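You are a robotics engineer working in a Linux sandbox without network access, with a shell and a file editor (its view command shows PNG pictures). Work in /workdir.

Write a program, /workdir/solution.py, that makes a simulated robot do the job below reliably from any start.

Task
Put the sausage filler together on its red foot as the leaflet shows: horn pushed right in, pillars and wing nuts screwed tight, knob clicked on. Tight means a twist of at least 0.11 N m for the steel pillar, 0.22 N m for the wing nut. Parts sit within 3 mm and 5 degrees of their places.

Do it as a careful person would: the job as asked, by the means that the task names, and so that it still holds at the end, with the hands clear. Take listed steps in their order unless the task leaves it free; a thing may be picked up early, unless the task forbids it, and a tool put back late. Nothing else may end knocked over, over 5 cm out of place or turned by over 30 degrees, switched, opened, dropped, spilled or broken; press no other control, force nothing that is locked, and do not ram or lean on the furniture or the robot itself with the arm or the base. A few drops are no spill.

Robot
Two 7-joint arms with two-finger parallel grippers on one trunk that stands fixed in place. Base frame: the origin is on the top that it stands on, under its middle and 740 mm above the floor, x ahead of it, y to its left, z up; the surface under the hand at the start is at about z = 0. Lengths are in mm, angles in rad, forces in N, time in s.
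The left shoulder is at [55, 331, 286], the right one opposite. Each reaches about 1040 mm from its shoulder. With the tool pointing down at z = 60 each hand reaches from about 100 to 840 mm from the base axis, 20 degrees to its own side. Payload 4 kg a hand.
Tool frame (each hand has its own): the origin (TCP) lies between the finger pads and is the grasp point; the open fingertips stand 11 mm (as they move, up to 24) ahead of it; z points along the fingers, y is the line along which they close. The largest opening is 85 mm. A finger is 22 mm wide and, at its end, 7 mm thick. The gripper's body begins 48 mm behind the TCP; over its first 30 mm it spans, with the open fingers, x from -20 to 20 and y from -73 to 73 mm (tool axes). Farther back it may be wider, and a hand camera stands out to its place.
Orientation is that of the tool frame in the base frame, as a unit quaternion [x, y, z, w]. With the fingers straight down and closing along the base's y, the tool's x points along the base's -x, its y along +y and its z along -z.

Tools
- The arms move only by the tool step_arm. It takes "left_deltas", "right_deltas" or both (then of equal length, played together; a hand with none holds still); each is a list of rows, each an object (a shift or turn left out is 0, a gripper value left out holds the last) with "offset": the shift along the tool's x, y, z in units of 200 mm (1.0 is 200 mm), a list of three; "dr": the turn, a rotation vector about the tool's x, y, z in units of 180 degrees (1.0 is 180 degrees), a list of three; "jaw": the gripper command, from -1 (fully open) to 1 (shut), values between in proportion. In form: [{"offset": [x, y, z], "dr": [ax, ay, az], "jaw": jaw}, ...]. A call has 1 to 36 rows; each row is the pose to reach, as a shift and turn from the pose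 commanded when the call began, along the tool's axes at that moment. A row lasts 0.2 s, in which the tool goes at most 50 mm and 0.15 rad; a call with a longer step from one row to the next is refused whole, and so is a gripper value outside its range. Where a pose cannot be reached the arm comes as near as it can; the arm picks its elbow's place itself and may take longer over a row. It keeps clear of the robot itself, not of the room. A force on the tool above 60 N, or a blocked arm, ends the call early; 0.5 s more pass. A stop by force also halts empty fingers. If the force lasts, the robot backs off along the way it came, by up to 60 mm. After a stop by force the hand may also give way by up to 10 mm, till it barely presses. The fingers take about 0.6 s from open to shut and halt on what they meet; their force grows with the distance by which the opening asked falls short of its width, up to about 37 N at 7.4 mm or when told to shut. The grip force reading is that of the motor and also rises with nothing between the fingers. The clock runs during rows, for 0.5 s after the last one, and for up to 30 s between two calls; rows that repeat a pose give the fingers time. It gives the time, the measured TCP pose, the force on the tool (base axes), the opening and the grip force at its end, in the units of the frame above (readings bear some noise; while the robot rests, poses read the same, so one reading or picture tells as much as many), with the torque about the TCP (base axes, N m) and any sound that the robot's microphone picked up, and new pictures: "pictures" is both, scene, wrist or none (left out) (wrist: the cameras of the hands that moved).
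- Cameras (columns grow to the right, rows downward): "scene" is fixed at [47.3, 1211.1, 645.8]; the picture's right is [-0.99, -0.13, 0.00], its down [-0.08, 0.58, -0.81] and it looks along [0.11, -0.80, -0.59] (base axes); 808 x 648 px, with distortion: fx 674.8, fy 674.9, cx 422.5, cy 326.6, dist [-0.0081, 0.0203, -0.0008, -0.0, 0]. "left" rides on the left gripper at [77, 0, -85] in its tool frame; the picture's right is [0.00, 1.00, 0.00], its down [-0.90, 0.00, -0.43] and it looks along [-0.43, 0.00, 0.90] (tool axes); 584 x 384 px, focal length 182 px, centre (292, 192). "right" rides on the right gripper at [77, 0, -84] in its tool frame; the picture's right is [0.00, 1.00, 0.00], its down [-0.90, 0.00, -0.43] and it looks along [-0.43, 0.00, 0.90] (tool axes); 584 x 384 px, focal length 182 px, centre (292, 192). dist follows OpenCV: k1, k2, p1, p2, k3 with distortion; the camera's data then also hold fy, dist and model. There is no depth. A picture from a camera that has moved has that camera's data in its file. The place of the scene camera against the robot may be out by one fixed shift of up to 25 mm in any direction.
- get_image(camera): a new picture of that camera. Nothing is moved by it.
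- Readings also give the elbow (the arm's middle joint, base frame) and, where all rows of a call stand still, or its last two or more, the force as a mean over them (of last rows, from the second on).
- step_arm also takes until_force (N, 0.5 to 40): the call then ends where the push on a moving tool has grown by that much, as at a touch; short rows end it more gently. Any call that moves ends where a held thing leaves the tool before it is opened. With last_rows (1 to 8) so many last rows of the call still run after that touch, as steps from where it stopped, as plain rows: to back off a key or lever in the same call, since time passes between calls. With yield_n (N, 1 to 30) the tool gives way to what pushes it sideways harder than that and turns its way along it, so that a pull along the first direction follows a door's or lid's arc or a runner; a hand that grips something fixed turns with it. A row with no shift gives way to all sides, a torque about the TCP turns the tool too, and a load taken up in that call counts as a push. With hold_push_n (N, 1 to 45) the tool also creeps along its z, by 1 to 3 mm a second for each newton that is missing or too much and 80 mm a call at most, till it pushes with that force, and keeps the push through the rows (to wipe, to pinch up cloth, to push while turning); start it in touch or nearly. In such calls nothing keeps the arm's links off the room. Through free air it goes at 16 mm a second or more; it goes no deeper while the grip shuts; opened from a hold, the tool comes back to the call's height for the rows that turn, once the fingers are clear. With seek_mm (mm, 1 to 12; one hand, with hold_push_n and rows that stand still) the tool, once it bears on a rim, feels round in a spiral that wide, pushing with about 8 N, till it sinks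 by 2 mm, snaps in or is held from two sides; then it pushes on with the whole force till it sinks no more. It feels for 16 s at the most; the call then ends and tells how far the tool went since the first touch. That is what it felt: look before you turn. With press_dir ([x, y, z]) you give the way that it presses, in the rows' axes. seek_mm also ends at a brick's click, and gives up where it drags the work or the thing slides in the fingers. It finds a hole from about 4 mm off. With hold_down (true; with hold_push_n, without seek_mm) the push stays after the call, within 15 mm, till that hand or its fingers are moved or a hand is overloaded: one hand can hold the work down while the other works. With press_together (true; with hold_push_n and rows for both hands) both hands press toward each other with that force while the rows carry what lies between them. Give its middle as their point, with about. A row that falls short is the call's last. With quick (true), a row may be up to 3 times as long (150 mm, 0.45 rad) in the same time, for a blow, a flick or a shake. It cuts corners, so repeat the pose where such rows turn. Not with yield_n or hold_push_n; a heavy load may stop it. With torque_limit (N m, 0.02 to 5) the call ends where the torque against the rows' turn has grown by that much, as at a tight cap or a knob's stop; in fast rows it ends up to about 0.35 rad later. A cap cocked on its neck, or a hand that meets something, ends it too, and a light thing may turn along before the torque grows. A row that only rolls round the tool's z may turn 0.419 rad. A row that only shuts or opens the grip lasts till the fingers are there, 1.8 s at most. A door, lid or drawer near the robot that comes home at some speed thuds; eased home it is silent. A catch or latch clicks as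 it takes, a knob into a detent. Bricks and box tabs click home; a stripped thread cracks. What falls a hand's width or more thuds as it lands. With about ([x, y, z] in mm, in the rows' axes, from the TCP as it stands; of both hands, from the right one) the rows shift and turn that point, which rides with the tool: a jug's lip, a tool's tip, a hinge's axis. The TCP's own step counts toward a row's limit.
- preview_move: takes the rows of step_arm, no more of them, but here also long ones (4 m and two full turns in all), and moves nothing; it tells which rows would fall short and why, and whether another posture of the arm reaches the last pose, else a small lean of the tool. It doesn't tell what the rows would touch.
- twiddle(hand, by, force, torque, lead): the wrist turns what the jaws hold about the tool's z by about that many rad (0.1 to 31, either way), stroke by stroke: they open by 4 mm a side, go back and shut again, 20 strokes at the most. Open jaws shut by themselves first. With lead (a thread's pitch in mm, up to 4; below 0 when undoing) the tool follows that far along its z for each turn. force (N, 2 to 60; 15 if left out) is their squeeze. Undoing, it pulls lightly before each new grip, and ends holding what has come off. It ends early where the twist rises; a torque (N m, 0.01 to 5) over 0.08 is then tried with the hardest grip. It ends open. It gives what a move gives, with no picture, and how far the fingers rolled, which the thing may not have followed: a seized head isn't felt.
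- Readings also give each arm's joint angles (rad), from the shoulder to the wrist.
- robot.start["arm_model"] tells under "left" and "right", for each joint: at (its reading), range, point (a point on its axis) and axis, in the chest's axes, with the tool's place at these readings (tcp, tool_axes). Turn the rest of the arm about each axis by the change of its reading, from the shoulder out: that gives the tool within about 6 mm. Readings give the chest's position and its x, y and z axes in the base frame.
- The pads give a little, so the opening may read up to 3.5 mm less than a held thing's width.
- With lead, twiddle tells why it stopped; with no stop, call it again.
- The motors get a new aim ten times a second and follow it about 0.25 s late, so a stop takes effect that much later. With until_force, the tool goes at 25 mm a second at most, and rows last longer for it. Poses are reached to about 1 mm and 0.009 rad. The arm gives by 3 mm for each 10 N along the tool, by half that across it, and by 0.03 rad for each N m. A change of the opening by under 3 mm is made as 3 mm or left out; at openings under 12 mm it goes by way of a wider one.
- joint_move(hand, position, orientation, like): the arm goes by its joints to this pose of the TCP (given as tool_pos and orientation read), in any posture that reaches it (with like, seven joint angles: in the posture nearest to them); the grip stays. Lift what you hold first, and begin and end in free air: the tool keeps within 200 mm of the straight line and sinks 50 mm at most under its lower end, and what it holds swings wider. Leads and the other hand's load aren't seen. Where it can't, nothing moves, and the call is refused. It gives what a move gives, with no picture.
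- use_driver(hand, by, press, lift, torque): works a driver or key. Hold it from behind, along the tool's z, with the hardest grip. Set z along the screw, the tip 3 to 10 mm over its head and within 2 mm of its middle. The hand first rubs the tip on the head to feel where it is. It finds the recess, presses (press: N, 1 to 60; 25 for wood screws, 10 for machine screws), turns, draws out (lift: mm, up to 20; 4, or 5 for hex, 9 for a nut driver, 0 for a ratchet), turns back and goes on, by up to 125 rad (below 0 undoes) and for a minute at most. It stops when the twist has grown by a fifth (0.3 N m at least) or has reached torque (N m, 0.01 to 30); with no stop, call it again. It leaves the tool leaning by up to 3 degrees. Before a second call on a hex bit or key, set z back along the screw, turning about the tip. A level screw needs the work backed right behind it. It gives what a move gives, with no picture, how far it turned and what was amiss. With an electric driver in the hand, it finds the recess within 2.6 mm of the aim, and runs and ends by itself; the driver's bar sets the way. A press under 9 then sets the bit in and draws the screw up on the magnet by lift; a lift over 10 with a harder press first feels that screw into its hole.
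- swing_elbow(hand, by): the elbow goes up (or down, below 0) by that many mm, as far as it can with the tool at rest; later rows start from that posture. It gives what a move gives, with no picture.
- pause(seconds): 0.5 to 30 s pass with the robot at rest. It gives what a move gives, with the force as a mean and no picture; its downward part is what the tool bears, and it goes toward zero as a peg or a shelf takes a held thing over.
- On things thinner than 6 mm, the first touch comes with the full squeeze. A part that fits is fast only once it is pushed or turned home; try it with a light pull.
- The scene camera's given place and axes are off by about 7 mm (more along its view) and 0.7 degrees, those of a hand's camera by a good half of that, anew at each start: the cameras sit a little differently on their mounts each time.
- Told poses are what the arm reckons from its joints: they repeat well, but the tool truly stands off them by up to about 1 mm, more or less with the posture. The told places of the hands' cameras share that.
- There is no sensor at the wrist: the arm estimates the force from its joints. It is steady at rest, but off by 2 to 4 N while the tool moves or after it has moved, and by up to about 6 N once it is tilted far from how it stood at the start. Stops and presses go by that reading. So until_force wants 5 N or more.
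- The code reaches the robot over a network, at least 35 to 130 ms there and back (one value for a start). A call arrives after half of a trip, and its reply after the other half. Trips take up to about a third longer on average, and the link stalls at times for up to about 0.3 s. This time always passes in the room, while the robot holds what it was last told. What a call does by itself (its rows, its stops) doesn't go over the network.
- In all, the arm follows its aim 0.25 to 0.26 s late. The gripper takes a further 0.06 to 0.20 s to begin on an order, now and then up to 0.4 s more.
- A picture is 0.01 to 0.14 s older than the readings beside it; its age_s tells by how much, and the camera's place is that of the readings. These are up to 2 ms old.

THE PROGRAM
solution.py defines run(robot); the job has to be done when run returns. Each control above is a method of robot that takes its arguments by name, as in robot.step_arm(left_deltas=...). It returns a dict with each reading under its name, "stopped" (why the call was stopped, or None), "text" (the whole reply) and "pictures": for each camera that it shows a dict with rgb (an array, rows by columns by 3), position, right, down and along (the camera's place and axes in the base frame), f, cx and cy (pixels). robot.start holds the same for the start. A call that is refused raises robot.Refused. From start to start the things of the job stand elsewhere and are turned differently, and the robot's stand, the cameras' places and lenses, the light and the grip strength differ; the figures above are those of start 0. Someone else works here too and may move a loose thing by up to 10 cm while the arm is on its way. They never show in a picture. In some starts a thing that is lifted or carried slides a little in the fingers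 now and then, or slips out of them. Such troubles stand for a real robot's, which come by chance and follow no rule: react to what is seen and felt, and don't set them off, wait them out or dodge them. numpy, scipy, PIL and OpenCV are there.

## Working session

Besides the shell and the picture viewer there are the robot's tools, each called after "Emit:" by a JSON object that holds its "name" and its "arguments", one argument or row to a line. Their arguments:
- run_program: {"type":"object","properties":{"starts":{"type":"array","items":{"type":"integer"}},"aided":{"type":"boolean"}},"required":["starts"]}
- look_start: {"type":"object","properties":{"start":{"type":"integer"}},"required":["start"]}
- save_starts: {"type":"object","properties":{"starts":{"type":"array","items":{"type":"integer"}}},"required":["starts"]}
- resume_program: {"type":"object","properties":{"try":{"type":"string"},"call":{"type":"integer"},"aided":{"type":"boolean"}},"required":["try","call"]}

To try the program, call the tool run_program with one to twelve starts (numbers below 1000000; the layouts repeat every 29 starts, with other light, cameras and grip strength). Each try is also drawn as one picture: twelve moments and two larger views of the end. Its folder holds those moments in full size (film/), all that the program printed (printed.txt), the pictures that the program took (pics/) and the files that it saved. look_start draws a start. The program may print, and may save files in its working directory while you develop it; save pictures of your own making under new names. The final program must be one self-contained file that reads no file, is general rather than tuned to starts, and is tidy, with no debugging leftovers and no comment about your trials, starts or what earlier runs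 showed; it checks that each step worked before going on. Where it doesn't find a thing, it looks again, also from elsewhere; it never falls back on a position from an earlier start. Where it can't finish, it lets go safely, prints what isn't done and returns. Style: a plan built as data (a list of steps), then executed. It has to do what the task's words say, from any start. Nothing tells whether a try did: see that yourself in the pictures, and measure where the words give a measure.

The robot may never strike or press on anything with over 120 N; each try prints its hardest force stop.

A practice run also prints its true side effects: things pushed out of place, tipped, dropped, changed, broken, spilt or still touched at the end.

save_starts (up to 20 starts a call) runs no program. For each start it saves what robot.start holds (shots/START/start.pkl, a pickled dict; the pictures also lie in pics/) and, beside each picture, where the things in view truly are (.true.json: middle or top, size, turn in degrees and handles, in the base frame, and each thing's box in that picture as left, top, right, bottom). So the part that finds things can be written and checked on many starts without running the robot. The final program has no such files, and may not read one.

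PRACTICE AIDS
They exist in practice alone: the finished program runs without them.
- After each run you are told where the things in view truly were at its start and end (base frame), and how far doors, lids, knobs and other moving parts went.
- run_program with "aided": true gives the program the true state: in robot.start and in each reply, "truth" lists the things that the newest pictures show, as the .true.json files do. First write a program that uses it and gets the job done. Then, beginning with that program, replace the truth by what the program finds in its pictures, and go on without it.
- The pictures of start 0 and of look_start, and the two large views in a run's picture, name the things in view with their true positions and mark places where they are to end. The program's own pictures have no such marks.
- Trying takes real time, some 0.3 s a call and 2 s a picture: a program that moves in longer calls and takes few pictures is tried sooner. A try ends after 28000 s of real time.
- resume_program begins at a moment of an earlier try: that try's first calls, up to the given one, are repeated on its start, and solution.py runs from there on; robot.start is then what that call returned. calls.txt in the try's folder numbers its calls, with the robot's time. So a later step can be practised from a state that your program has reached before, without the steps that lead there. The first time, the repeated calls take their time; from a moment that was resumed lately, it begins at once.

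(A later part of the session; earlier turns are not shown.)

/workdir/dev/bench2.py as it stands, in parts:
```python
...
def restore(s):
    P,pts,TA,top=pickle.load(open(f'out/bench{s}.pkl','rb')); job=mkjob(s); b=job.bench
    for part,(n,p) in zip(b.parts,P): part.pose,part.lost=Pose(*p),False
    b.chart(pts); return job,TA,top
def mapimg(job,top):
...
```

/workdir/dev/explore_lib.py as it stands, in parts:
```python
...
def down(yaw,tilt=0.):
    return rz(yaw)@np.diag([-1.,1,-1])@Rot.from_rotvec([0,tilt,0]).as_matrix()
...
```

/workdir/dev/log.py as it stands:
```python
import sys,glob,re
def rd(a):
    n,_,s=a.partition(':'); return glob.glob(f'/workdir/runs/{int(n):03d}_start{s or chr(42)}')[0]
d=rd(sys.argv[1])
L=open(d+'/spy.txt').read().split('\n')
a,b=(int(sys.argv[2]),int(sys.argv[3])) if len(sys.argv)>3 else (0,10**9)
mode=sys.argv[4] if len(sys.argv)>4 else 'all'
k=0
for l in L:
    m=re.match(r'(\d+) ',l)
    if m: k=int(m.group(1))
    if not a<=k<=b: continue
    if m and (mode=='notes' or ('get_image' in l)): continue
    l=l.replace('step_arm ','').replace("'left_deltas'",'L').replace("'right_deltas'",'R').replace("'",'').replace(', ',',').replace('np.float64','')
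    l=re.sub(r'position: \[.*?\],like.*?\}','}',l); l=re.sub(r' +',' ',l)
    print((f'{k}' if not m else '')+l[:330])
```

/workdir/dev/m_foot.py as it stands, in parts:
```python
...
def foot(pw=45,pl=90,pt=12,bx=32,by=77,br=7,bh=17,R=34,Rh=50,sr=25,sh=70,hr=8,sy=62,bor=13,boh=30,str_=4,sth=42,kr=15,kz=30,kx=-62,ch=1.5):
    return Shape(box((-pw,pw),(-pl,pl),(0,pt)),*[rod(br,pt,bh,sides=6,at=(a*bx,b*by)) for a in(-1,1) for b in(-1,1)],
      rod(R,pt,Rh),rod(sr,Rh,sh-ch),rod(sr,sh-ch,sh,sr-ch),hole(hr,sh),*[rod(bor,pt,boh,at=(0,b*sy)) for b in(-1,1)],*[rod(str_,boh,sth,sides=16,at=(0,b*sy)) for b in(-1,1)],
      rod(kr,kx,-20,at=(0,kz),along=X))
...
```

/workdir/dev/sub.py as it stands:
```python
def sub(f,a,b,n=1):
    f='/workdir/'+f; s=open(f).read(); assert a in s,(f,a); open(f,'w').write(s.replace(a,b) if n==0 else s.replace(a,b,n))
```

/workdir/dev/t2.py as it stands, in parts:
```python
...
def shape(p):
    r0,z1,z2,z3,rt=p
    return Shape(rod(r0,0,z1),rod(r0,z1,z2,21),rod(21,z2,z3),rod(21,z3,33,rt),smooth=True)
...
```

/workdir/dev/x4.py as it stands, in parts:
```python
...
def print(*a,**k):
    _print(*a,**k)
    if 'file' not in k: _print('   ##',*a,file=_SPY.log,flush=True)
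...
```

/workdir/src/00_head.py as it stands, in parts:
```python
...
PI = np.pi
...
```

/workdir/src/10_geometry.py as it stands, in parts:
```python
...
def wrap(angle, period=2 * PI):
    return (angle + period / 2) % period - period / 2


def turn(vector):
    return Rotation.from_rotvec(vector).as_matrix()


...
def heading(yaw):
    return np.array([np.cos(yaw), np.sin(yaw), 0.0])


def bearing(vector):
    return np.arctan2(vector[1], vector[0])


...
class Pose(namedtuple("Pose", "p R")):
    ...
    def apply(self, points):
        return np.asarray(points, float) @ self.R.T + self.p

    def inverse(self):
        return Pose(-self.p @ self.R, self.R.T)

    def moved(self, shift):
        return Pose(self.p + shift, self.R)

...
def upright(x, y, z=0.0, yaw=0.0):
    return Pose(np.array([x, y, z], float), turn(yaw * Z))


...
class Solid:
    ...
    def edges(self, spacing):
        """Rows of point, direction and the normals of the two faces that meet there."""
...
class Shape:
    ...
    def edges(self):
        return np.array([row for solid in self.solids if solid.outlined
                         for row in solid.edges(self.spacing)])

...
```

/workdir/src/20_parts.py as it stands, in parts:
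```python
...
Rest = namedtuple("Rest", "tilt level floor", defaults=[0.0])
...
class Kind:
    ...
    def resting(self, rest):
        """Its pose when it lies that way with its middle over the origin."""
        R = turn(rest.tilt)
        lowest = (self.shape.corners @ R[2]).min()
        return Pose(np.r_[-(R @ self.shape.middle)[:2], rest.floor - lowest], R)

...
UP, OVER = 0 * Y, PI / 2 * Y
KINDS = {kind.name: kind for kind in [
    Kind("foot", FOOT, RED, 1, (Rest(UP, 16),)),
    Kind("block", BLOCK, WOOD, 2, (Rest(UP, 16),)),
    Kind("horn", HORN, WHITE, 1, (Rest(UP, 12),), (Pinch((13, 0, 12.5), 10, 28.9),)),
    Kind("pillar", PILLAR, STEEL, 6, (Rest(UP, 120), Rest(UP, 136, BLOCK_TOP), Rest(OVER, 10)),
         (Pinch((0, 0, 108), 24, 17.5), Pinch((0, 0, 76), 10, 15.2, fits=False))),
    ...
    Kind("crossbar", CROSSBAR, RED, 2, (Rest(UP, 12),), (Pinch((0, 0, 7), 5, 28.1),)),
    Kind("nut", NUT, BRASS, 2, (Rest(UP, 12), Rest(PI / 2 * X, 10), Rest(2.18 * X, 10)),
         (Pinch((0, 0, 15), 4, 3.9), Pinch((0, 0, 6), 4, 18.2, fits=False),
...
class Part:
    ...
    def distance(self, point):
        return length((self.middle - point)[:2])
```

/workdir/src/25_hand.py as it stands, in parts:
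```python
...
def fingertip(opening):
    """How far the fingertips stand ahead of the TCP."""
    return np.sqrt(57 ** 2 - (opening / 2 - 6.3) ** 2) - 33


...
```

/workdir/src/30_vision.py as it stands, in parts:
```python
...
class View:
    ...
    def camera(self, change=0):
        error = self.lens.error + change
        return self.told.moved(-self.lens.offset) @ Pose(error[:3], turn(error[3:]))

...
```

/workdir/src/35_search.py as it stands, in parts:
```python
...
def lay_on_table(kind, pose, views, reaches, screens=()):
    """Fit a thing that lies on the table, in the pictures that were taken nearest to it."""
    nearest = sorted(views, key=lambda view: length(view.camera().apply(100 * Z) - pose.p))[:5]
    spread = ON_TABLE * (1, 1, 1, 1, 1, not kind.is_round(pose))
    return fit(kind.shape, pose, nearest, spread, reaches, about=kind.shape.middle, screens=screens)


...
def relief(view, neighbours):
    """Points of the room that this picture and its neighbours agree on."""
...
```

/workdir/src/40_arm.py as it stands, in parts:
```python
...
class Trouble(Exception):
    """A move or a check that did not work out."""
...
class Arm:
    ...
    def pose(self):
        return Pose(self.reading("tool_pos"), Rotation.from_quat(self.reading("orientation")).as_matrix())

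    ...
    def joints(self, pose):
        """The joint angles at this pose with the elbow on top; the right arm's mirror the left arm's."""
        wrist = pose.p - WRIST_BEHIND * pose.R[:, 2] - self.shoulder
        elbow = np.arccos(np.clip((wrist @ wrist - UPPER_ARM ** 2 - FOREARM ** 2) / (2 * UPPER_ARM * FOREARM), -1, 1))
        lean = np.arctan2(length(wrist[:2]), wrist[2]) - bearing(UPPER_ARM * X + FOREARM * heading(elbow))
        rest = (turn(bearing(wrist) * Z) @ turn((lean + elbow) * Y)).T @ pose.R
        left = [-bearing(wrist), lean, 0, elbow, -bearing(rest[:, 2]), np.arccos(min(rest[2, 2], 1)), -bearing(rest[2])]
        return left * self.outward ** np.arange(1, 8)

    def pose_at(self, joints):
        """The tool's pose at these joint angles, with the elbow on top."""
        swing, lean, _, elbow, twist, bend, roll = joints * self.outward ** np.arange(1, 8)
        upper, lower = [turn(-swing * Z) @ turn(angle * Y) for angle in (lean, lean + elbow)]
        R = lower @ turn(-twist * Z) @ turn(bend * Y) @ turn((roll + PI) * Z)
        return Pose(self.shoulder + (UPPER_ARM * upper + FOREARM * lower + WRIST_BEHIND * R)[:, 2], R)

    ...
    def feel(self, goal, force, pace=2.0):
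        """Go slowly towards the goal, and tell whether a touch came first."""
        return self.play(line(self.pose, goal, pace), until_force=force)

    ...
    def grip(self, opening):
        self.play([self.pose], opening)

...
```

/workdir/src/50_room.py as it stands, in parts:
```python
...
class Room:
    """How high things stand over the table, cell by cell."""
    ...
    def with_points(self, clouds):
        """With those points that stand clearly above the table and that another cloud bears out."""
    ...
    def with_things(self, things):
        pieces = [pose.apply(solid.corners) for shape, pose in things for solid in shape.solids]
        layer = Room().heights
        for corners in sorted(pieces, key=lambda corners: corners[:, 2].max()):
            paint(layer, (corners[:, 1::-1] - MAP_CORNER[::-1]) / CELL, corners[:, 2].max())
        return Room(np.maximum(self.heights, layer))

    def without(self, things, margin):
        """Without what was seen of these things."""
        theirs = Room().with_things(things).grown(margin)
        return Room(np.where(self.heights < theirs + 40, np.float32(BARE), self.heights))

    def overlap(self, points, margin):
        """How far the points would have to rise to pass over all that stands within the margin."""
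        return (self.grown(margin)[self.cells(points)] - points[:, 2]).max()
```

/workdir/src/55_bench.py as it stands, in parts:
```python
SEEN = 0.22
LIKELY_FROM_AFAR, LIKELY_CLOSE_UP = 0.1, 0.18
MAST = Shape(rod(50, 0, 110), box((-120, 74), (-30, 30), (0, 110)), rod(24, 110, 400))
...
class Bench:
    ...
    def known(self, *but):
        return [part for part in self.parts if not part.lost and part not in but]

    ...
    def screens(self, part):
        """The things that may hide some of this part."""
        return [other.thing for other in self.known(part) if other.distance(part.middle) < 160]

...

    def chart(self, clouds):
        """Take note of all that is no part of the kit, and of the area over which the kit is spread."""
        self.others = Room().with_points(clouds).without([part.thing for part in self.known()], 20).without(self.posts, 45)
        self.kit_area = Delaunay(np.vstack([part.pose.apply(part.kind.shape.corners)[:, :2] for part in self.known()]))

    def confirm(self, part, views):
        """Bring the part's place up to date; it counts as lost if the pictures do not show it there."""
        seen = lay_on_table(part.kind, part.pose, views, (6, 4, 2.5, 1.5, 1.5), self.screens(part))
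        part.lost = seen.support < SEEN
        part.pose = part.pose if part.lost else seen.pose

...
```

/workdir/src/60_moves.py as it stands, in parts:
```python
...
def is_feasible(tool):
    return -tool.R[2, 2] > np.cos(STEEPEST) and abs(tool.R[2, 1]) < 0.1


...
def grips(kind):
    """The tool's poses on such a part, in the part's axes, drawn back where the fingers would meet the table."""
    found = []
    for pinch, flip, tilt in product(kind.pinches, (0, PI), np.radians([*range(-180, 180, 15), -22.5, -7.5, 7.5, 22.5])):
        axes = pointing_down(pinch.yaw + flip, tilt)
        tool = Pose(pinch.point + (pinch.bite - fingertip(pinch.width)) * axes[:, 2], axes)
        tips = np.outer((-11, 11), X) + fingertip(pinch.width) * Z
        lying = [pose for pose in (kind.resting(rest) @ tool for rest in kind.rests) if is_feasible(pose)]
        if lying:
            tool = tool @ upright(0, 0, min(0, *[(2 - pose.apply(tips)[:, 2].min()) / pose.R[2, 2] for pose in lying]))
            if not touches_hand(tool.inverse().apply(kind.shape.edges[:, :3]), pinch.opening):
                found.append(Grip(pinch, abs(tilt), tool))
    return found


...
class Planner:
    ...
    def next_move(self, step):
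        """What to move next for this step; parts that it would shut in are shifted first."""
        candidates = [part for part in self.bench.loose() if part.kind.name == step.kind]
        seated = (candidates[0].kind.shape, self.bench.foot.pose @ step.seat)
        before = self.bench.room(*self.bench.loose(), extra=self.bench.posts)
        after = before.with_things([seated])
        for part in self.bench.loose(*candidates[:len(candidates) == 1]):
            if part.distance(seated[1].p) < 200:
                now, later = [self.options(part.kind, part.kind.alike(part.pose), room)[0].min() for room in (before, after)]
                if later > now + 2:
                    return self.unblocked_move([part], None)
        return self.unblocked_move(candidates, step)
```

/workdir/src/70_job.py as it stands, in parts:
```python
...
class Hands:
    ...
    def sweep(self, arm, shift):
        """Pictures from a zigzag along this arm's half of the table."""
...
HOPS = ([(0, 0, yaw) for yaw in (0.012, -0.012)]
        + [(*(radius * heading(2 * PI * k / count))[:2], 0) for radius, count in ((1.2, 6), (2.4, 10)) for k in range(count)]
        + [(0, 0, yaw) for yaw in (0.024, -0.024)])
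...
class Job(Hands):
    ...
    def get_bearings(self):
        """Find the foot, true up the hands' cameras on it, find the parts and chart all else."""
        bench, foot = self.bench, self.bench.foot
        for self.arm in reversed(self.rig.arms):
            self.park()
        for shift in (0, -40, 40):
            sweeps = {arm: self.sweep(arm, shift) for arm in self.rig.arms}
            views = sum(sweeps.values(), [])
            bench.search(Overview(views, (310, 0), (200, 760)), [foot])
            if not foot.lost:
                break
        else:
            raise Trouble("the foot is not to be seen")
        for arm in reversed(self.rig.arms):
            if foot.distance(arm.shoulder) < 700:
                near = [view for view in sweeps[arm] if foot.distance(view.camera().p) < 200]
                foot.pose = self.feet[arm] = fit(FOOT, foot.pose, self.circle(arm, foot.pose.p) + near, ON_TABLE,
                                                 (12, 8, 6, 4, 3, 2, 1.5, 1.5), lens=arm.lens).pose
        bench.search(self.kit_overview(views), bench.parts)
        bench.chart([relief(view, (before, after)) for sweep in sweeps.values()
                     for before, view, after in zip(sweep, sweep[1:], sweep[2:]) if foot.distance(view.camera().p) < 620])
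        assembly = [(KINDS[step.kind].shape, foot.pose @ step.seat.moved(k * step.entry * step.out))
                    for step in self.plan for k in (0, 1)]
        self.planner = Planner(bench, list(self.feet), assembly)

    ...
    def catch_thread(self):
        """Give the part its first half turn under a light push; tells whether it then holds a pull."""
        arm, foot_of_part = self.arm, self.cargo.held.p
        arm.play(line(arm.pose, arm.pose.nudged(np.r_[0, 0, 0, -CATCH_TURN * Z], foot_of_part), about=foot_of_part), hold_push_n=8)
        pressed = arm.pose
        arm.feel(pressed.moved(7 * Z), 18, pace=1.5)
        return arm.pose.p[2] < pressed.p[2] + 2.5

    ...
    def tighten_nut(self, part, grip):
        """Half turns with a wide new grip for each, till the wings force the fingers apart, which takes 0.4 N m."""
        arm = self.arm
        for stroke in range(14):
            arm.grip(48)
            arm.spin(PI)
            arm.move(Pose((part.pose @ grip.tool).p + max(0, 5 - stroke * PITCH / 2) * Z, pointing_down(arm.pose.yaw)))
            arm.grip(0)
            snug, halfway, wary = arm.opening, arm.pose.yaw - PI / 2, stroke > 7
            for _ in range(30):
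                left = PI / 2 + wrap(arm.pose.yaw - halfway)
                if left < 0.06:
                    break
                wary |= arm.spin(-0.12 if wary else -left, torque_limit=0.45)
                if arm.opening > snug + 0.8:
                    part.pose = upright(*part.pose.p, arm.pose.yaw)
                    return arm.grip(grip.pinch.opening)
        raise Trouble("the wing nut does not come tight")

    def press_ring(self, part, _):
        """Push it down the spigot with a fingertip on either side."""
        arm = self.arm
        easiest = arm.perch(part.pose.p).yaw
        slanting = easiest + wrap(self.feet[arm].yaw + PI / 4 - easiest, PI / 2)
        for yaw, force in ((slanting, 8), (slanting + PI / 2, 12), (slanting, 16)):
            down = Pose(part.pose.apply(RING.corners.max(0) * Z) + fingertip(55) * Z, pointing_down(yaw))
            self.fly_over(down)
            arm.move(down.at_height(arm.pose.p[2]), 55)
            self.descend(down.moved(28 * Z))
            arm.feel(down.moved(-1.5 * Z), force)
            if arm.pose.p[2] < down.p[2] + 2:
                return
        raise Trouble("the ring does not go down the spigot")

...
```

View /workdir/dev/out/a.png

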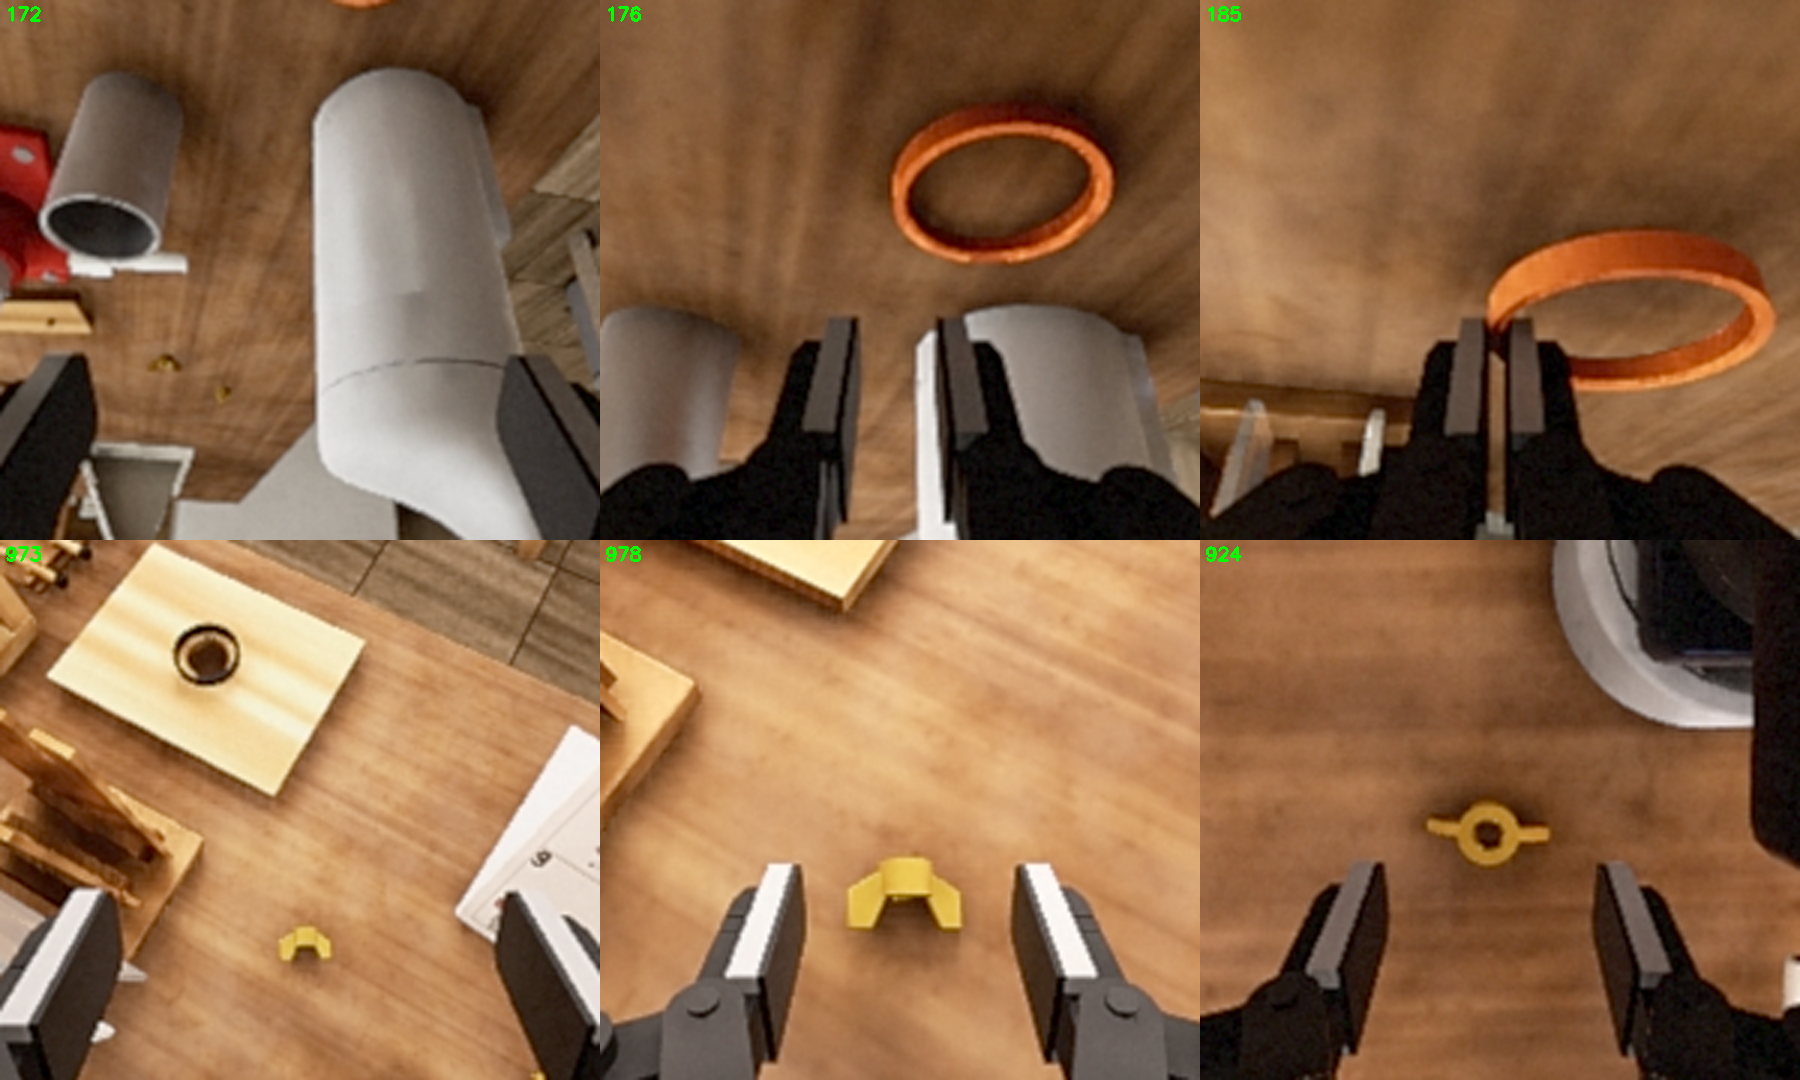

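```bash
cd /workdir
cd dev && python3 - <<'E'
from sub import sub
# joint 5
sub('src/40_arm.py','-bearing(rest[:, 2]), np.arccos','bearing(rest[:, 2]), np.arccos')
sub('src/40_arm.py','lower @ turn(-twist * Z)','lower @ turn(twist * Z)')
# chart first
sub('src/70_job.py','''        for arm in reversed(self.rig.arms):
            if foot.distance(arm.shoulder) < 700:''','''        bench.chart(sweeps.values())
        for arm in reversed(self.rig.arms):
            if foot.distance(arm.shoulder) < 700:''')
sub('src/70_job.py','''        bench.chart([relief(view, (before, after)) for sweep in sweeps.values()
                     for before, view, after in zip(sweep, sweep[1:], sweep[2:]) if foot.distance(view.camera().p) < 620])
''','''        bench.chart(sweeps.values())
''')
sub('src/55_bench.py','''    def chart(self, clouds):
        """Take note of all that is no part of the kit, and of the area over which the kit is spread."""
''','''    def chart(self, sweeps):
        """Take note of all that is no part of the kit, and of the area over which the kit is spread."""
        clouds = [relief(view, (before, after)) for sweep in sweeps
                  for before, view, after in zip(sweep, sweep[1:], sweep[2:])]
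''')
# multi-start confirm
sub('src/55_bench.py','''        seen = lay_on_table(part.kind, part.pose, views, (6, 4, 2.5, 1.5, 1.5), self.screens(part))
        part.lost''','''        def from_guess(shift):
            return lay_on_table(part.kind, part.pose.moved(shift), views, (2.5, 2, 1.5, 1.5), self.screens(part))

        seen = from_guess(0)
        if seen.support < CLEARLY_SEEN:
            seen = max([seen, *map(from_guess, ring_of(3.5, 6) + ring_of(7, 10))], key=lambda found: found.support)
        part.lost''')
sub('src/55_bench.py','SEEN = 0.22\n','SEEN, CLEARLY_SEEN = 0.22, 0.55\n')
sub('src/10_geometry.py','''def bearing(vector):''','''def ring_of(radius, count):
    return [radius * heading(2 * PI * k / count) for k in range(count)]


def bearing(vector):''')
sub('src/70_job.py','[(*(radius * heading(2 * PI * k / count))[:2], 0) for radius, count in ((1.2, 6), (2.4, 10)) for k in range(count)]','ring_of(1.2, 6) + ring_of(2.4, 10)')
# covered parts
sub('src/60_moves.py','''                if later > now + 2:''','''                covered = Room().with_things([seated]).overlap(part.pose.apply(part.kind.shape.edges[:, :3]), 6) > 0
                if covered or later > now + 2:''')
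# grips
sub('src/60_moves.py','''    """The tool's poses on such a part, in the part's axes, drawn back where the fingers would meet the table."""
    found = []
''','''    """The tool's poses on such a part, in the part's axes, shifted where the fingers would meet the table."""
    found, shifts = [], sorted(product(np.arange(-8, 9.0), [0], np.arange(0, -20, -0.25)), key=lambda s: abs(s[0]) / 5 - s[2])
''')
sub('src/60_moves.py','''            tool = tool @ upright(0, 0, min(0, *[(2 - pose.apply(tips)[:, 2].min()) / pose.R[2, 2] for pose in lying]))
''','''            lowest = np.min([pose.apply(tips)[:, 2].min() + shifts @ pose.R[2] for pose in lying], axis=0)
            tool = tool @ upright(*shifts[np.argmax(lowest > 1.99)])
''')
sub('src/20_parts.py','(Rest(UP, 12), Rest(PI / 2 * X, 10), Rest(2.18 * X, 10))','(Rest(UP, 12), Rest(PI / 2 * X, 10), Rest(PI * X, 16))')
sub('src/70_job.py','return arm.pose.p[2] < pressed.p[2] + 2.5','return arm.pose.p[2] < pressed.p[2] + 1.0')
sub('src/70_job.py','''            snug, halfway, wary = arm.opening, arm.pose.yaw - PI / 2, stroke > 7
''','''            snug, halfway, wary = arm.opening, arm.pose.yaw - PI / 2, stroke > 7
            if abs(snug - grip.pinch.width) > 2:
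                raise Trouble("the wings are not between the fingers")
''')
sub('src/70_job.py','''            arm.feel(down.moved(-1.5 * Z), force)
            if arm.pose.p[2] < down.p[2] + 2:
                return
''','''            arm.feel(down.moved(-8 * Z), force)
            if arm.pose.p[2] < down.p[2] - 4:
                raise Trouble("the ring is not to be felt on the spigot")
            if arm.pose.p[2] < down.p[2] + 2:
                return
''')
sub('dev/bench2.py','b.chart(pts);',"b.others=Room().with_points(pts).without([p.thing for p in b.known()],20).without(b.posts,45); b.kit_area=Delaunay(np.vstack([p.pose.apply(p.kind.shape.corners)[:,:2] for p in b.known()]));")
E
python3 - <<'E'
from lib import *
for name in ('ring','nut','buffer','crossbar','horn'):
    k=KINDS[name]; print(name)
    for g in grips(k):
        if abs(g.tool.yaw-g.pinch.yaw)>0.1 and abs(abs(wrap(g.tool.yaw-g.pinch.yaw))-0)>3 : continue
        q=g.tool.inverse().apply(g.pinch.point)
        print('  w',g.pinch.width,'tilt',round(np.degrees(g.tilt)),'side',round(q[0],1),'bite',round(fingertip(g.pinch.width)-q[2],1),[i for i,r in enumerate(k.rests) if is_feasible(k.resting(r)@g.tool)],end=';')
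    print()
E
```

```text
ring
  w 5.3 tilt 60 side 8.0 bite -1.3 [0];  w 5.3 tilt 45 side 8.0 bite -0.2 [0];  w 5.3 tilt 30 side 8.0 bite 0.5 [0];  w 5.3 tilt 15 side 6.0 bite 0.5 [0];  w 5.3 tilt 0 side 0.0 bite 0.5 [0];  w 5.3 tilt 15 side -6.0 bite 0.5 [0];  w 5.3 tilt 30 side -8.0 bite 0.5 [0];  w 5.3 tilt 45 side -8.0 bite -0.2 [0];  w 5.3 tilt 60 side -8.0 bite -1.3 [0];  w 5.3 tilt 22 side 7.0 bite 0.5 [0];  w 5.3 tilt 7 side -0.0 bite 0.5 [0];  w 5.3 tilt 7 side 0.0 bite 0.5 [0];  w 5.3 tilt 22 side -7.0 bite 0.5 [0];
nut
  w 3.9 tilt 180 side 0.0 bite 3.5 [2];  w 3.9 tilt 165 side -8.0 bite 2.8 [2];  w 3.9 tilt 150 side -8.0 bite 2.2 [2];  w 3.9 tilt 135 side -8.0 bite 1.7 [2];  w 3.9 tilt 120 side -8.0 bite 1.8 [2];  w 3.9 tilt 60 side 0.0 bite 4.0 [0];  w 3.9 tilt 45 side 0.0 bite 4.0 [0];  w 3.9 tilt 30 side 0.0 bite 4.0 [0];  w 3.9 tilt 15 side -0.0 bite 4.0 [0];  w 3.9 tilt 0 side 0.0 bite 4.0 [0];  w 3.9 tilt 15 side 0.0 bite 4.0 [0];  w 3.9 tilt 30 side -0.0 bite 4.0 [0];  w 3.9 tilt 45 side 0.0 bite 4.0 [0];  w 3.9 tilt 60 side 0.0 bite 4.0 [0];  w 3.9 tilt 120 side 8.0 bite 1.8 [2];  w 3.9 tilt 135 side 8.0 bite 1.7 [2];  w 3.9 tilt 150 side 8.0 bite 2.2 [2];  w 3.9 tilt 165 side 8.0 bite 2.8 [2];  w 3.9 tilt 22 side 0.0 bite 4.0 [0];  w 3.9 tilt 7 side 0.0 bite 4.0 [0];  w 3.9 tilt 7 side 0.0 bite 4.0 [0];  w 3.9 tilt 22 side -0.0 bite 4.0 [0];  w 18.2 tilt 180 side -0.0 bite 4.0 [2];  w 18.2 tilt 165 side -0.0 bite 4.0 [2];  w 18.2 tilt 150 side -0.0 bite 4.0 [2];  w 18.2 tilt 135 side 0.0 bite 4.0 [2];  w 18.2 tilt 120 side -0.0 bite 4.0 [2];  w 18.2 tilt 60 side 8.0 bite 2.7 [0];  w 18.2 tilt 45 side 8.0 bite 2.5 [0];  w 18.2 tilt 30 side 8.0 bite 2.7 [0];  w 18.2 tilt 15 side 8.0 bite 3.3 [0];  w 18.2 tilt 0 side 0.0 bite 4.0 [0];  w 18.2 tilt 15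 side -8.0 bite 3.3 [0];  w 18.2 tilt 30 side -8.0 bite 2.7 [0];  w 18.2 tilt 45 side -8.0 bite 2.5 [0];  w 18.2 tilt 60 side -8.0 bite 2.7 [0];  w 18.2 tilt 120 side 0.0 bite 4.0 [2];  w 18.2 tilt 135 side -0.0 bite 4.0 [2];  w 18.2 tilt 150 side 0.0 bite 4.0 [2];  w 18.2 tilt 165 side 0.0 bite 4.0 [2];  w 18.2 tilt 22 side 8.0 bite 3.0 [0];  w 18.2 tilt 7 side -0.0 bite 2.5 [0];  w 18.2 tilt 7 side 0.0 bite 2.5 [0];  w 18.2 tilt 22 side -8.0 bite 3.0 [0];  w 37.6 tilt 180 side 0.0 bite 4.5 [2];  w 37.6 tilt 165 side -8.0 bite 3.8 [2];  w 37.6 tilt 150 side -8.0 bite 3.2 [2];  w 37.6 tilt 135 side -8.0 bite 3.2 [2];  w 37.6 tilt 120 side -8.0 bite 3.8 [2];  w 37.6 tilt 60 side 1.0 bite 6.0 [0];  w 37.6 tilt 45 side 1.0 bite 6.0 [0];  w 37.6 tilt 30 side 0.0 bite 6.0 [0];  w 37.6 tilt 15 side -0.0 bite 6.0 [0];  w 37.6 tilt 0 side 0.0 bite 6.0 [0];  w 37.6 tilt 15 side 0.0 bite 6.0 [0];  w 37.6 tilt 30 side 6.0 bite 4.0 [0, 1];  w 37.6 tilt 45 side 3.0 bite 2.0 [0, 1];  w 37.6 tilt 60 side 1.0 bite 2.2 [0, 1];  w 37.6 tilt 75 side 6.0 bite 6.0 [1];  w 37.6 tilt 90 side 0.0 bite 6.0 [1];  w 37.6 tilt 105 side -6.0 bite 6.0 [1];  w 37.6 tilt 120 side 5.0 bite -1.5 [1, 2];  w 37.6 tilt 135 side 2.0 bite -3.0 [1, 2];  w 37.6 tilt 150 side -2.0 bite -2.5 [1, 2];  w 37.6 tilt 165 side 8.0 bite 3.8 [2];  w 37.6 tilt 22 side -0.0 bite 6.0 [0];  w 37.6 tilt 7 side -0.0 bite 6.0 [0];  w 37.6 tilt 7 side 0.0 bite 6.0 [0];  w 37.6 tilt 22 side 0.0 bite 6.0 [0];
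buffer
  w 23.5 tilt 150 side 2.0 bite 5.0 [1];  w 23.5 tilt 135 side 1.0 bite 5.0 [1];  w 23.5 tilt 120 side 0.0 bite 5.0 [1];  w 23.5 tilt 105 side 0.0 bite 5.0 [1];  w 23.5 tilt 90 side 0.0 bite 5.0 [1];  w 23.5 tilt 75 side 0.0 bite 5.0 [1];  w 23.5 tilt 60 side 7.0 bite 2.2 [0, 1];  w 23.5 tilt 45 side 4.0 bite 0.0 [0, 1];  w 23.5 tilt 30 side 1.0 bite 0.0 [0, 1];  w 23.5 tilt 15 side 8.0 bite 4.3 [0];  w 23.5 tilt 0 side 0.0 bite 5.0 [0];  w 23.5 tilt 15 side -8.0 bite 4.3 [0];  w 23.5 tilt 30 side -8.0 bite 4.0 [0];  w 23.5 tilt 45 side -8.0 bite 4.0 [0];  w 23.5 tilt 60 side -8.0 bite 4.8 [0];  w 23.5 tilt 22 side 8.0 bite 4.0 [0];  w 23.5 tilt 7 side -0.0 bite 3.5 [0];  w 23.5 tilt 7 side 0.0 bite 3.5 [0];  w 23.5 tilt 22 side -8.0 bite 4.0 [0];
crossbar
  w 28.1 tilt 60 side 8.0 bite 4.8 [0];  w 28.1 tilt 45 side 8.0 bite 4.0 [0];  w 28.1 tilt 30 side 8.0 bite 4.0 [0];  w 28.1 tilt 15 side 8.0 bite 4.3 [0];  w 28.1 tilt 0 side 0.0 bite 5.0 [0];  w 28.1 tilt 15 side -8.0 bite 4.3 [0];  w 28.1 tilt 30 side -8.0 bite 4.0 [0];  w 28.1 tilt 45 side -8.0 bite 4.0 [0];  w 28.1 tilt 60 side -8.0 bite 4.8 [0];  w 28.1 tilt 22 side 8.0 bite 4.0 [0];  w 28.1 tilt 7 side 0.0 bite 3.5 [0];  w 28.1 tilt 7 side 0.0 bite 3.5 [0];  w 28.1 tilt 22 side -8.0 bite 4.0 [0];
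horn
  w 28.9 tilt 60 side 5.0 bite 10.0 [0];  w 28.9 tilt 45 side 6.0 bite 10.0 [0];  w 28.9 tilt 30 side 8.0 bite 10.0 [0];  w 28.9 tilt 15 side 8.0 bite 10.0 [0];  w 28.9 tilt 0 side 0.0 bite 10.0 [0];  w 28.9 tilt 15 side -8.0 bite 10.0 [0];  w 28.9 tilt 30 side -8.0 bite 10.0 [0];  w 28.9 tilt 45 side -6.0 bite 10.0 [0];  w 28.9 tilt 60 side -5.0 bite 10.0 [0];  w 28.9 tilt 22 side 8.0 bite 10.0 [0];  w 28.9 tilt 7 side 0.0 bite 9.3 [0];  w 28.9 tilt 7 side 0.0 bite 9.2 [0];  w 28.9 tilt 22 side -8.0 bite 10.0 [0];
```

```bash
cd /workdir && ls -la && wc -l src/*.py
```

```text
total 116
drwxr-xr-x  8 agent agent  4096 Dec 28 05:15 .
drwxr-xr-x 22 root  root   4096 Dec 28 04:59 ..
drwxr-xr-x  3 agent agent  4096 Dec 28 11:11 dev
drwxr-xr-x  2 agent agent  4096 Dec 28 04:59 pics
drwxr-xr-x 68 agent agent  4096 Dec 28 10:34 runs
drwxr-xr-x 31 agent agent  4096 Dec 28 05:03 shots
-rw-r--r--  1 agent agent 74404 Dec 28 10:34 solution.py
drwxr-xr-x  2 agent agent  4096 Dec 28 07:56 src
drwxr-xr-x  3 agent agent  4096 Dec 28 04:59 start0
   17 src/00_head.py
  173 src/10_geometry.py
  124 src/20_parts.py
   37 src/25_hand.py
  159 src/30_vision.py
  113 src/35_search.py
  138 src/40_arm.py
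   43 src/50_room.py
   69 src/55_bench.py
  143 src/60_moves.py
  380 src/70_job.py
   39 src/90_plan.py
 1435 total
```

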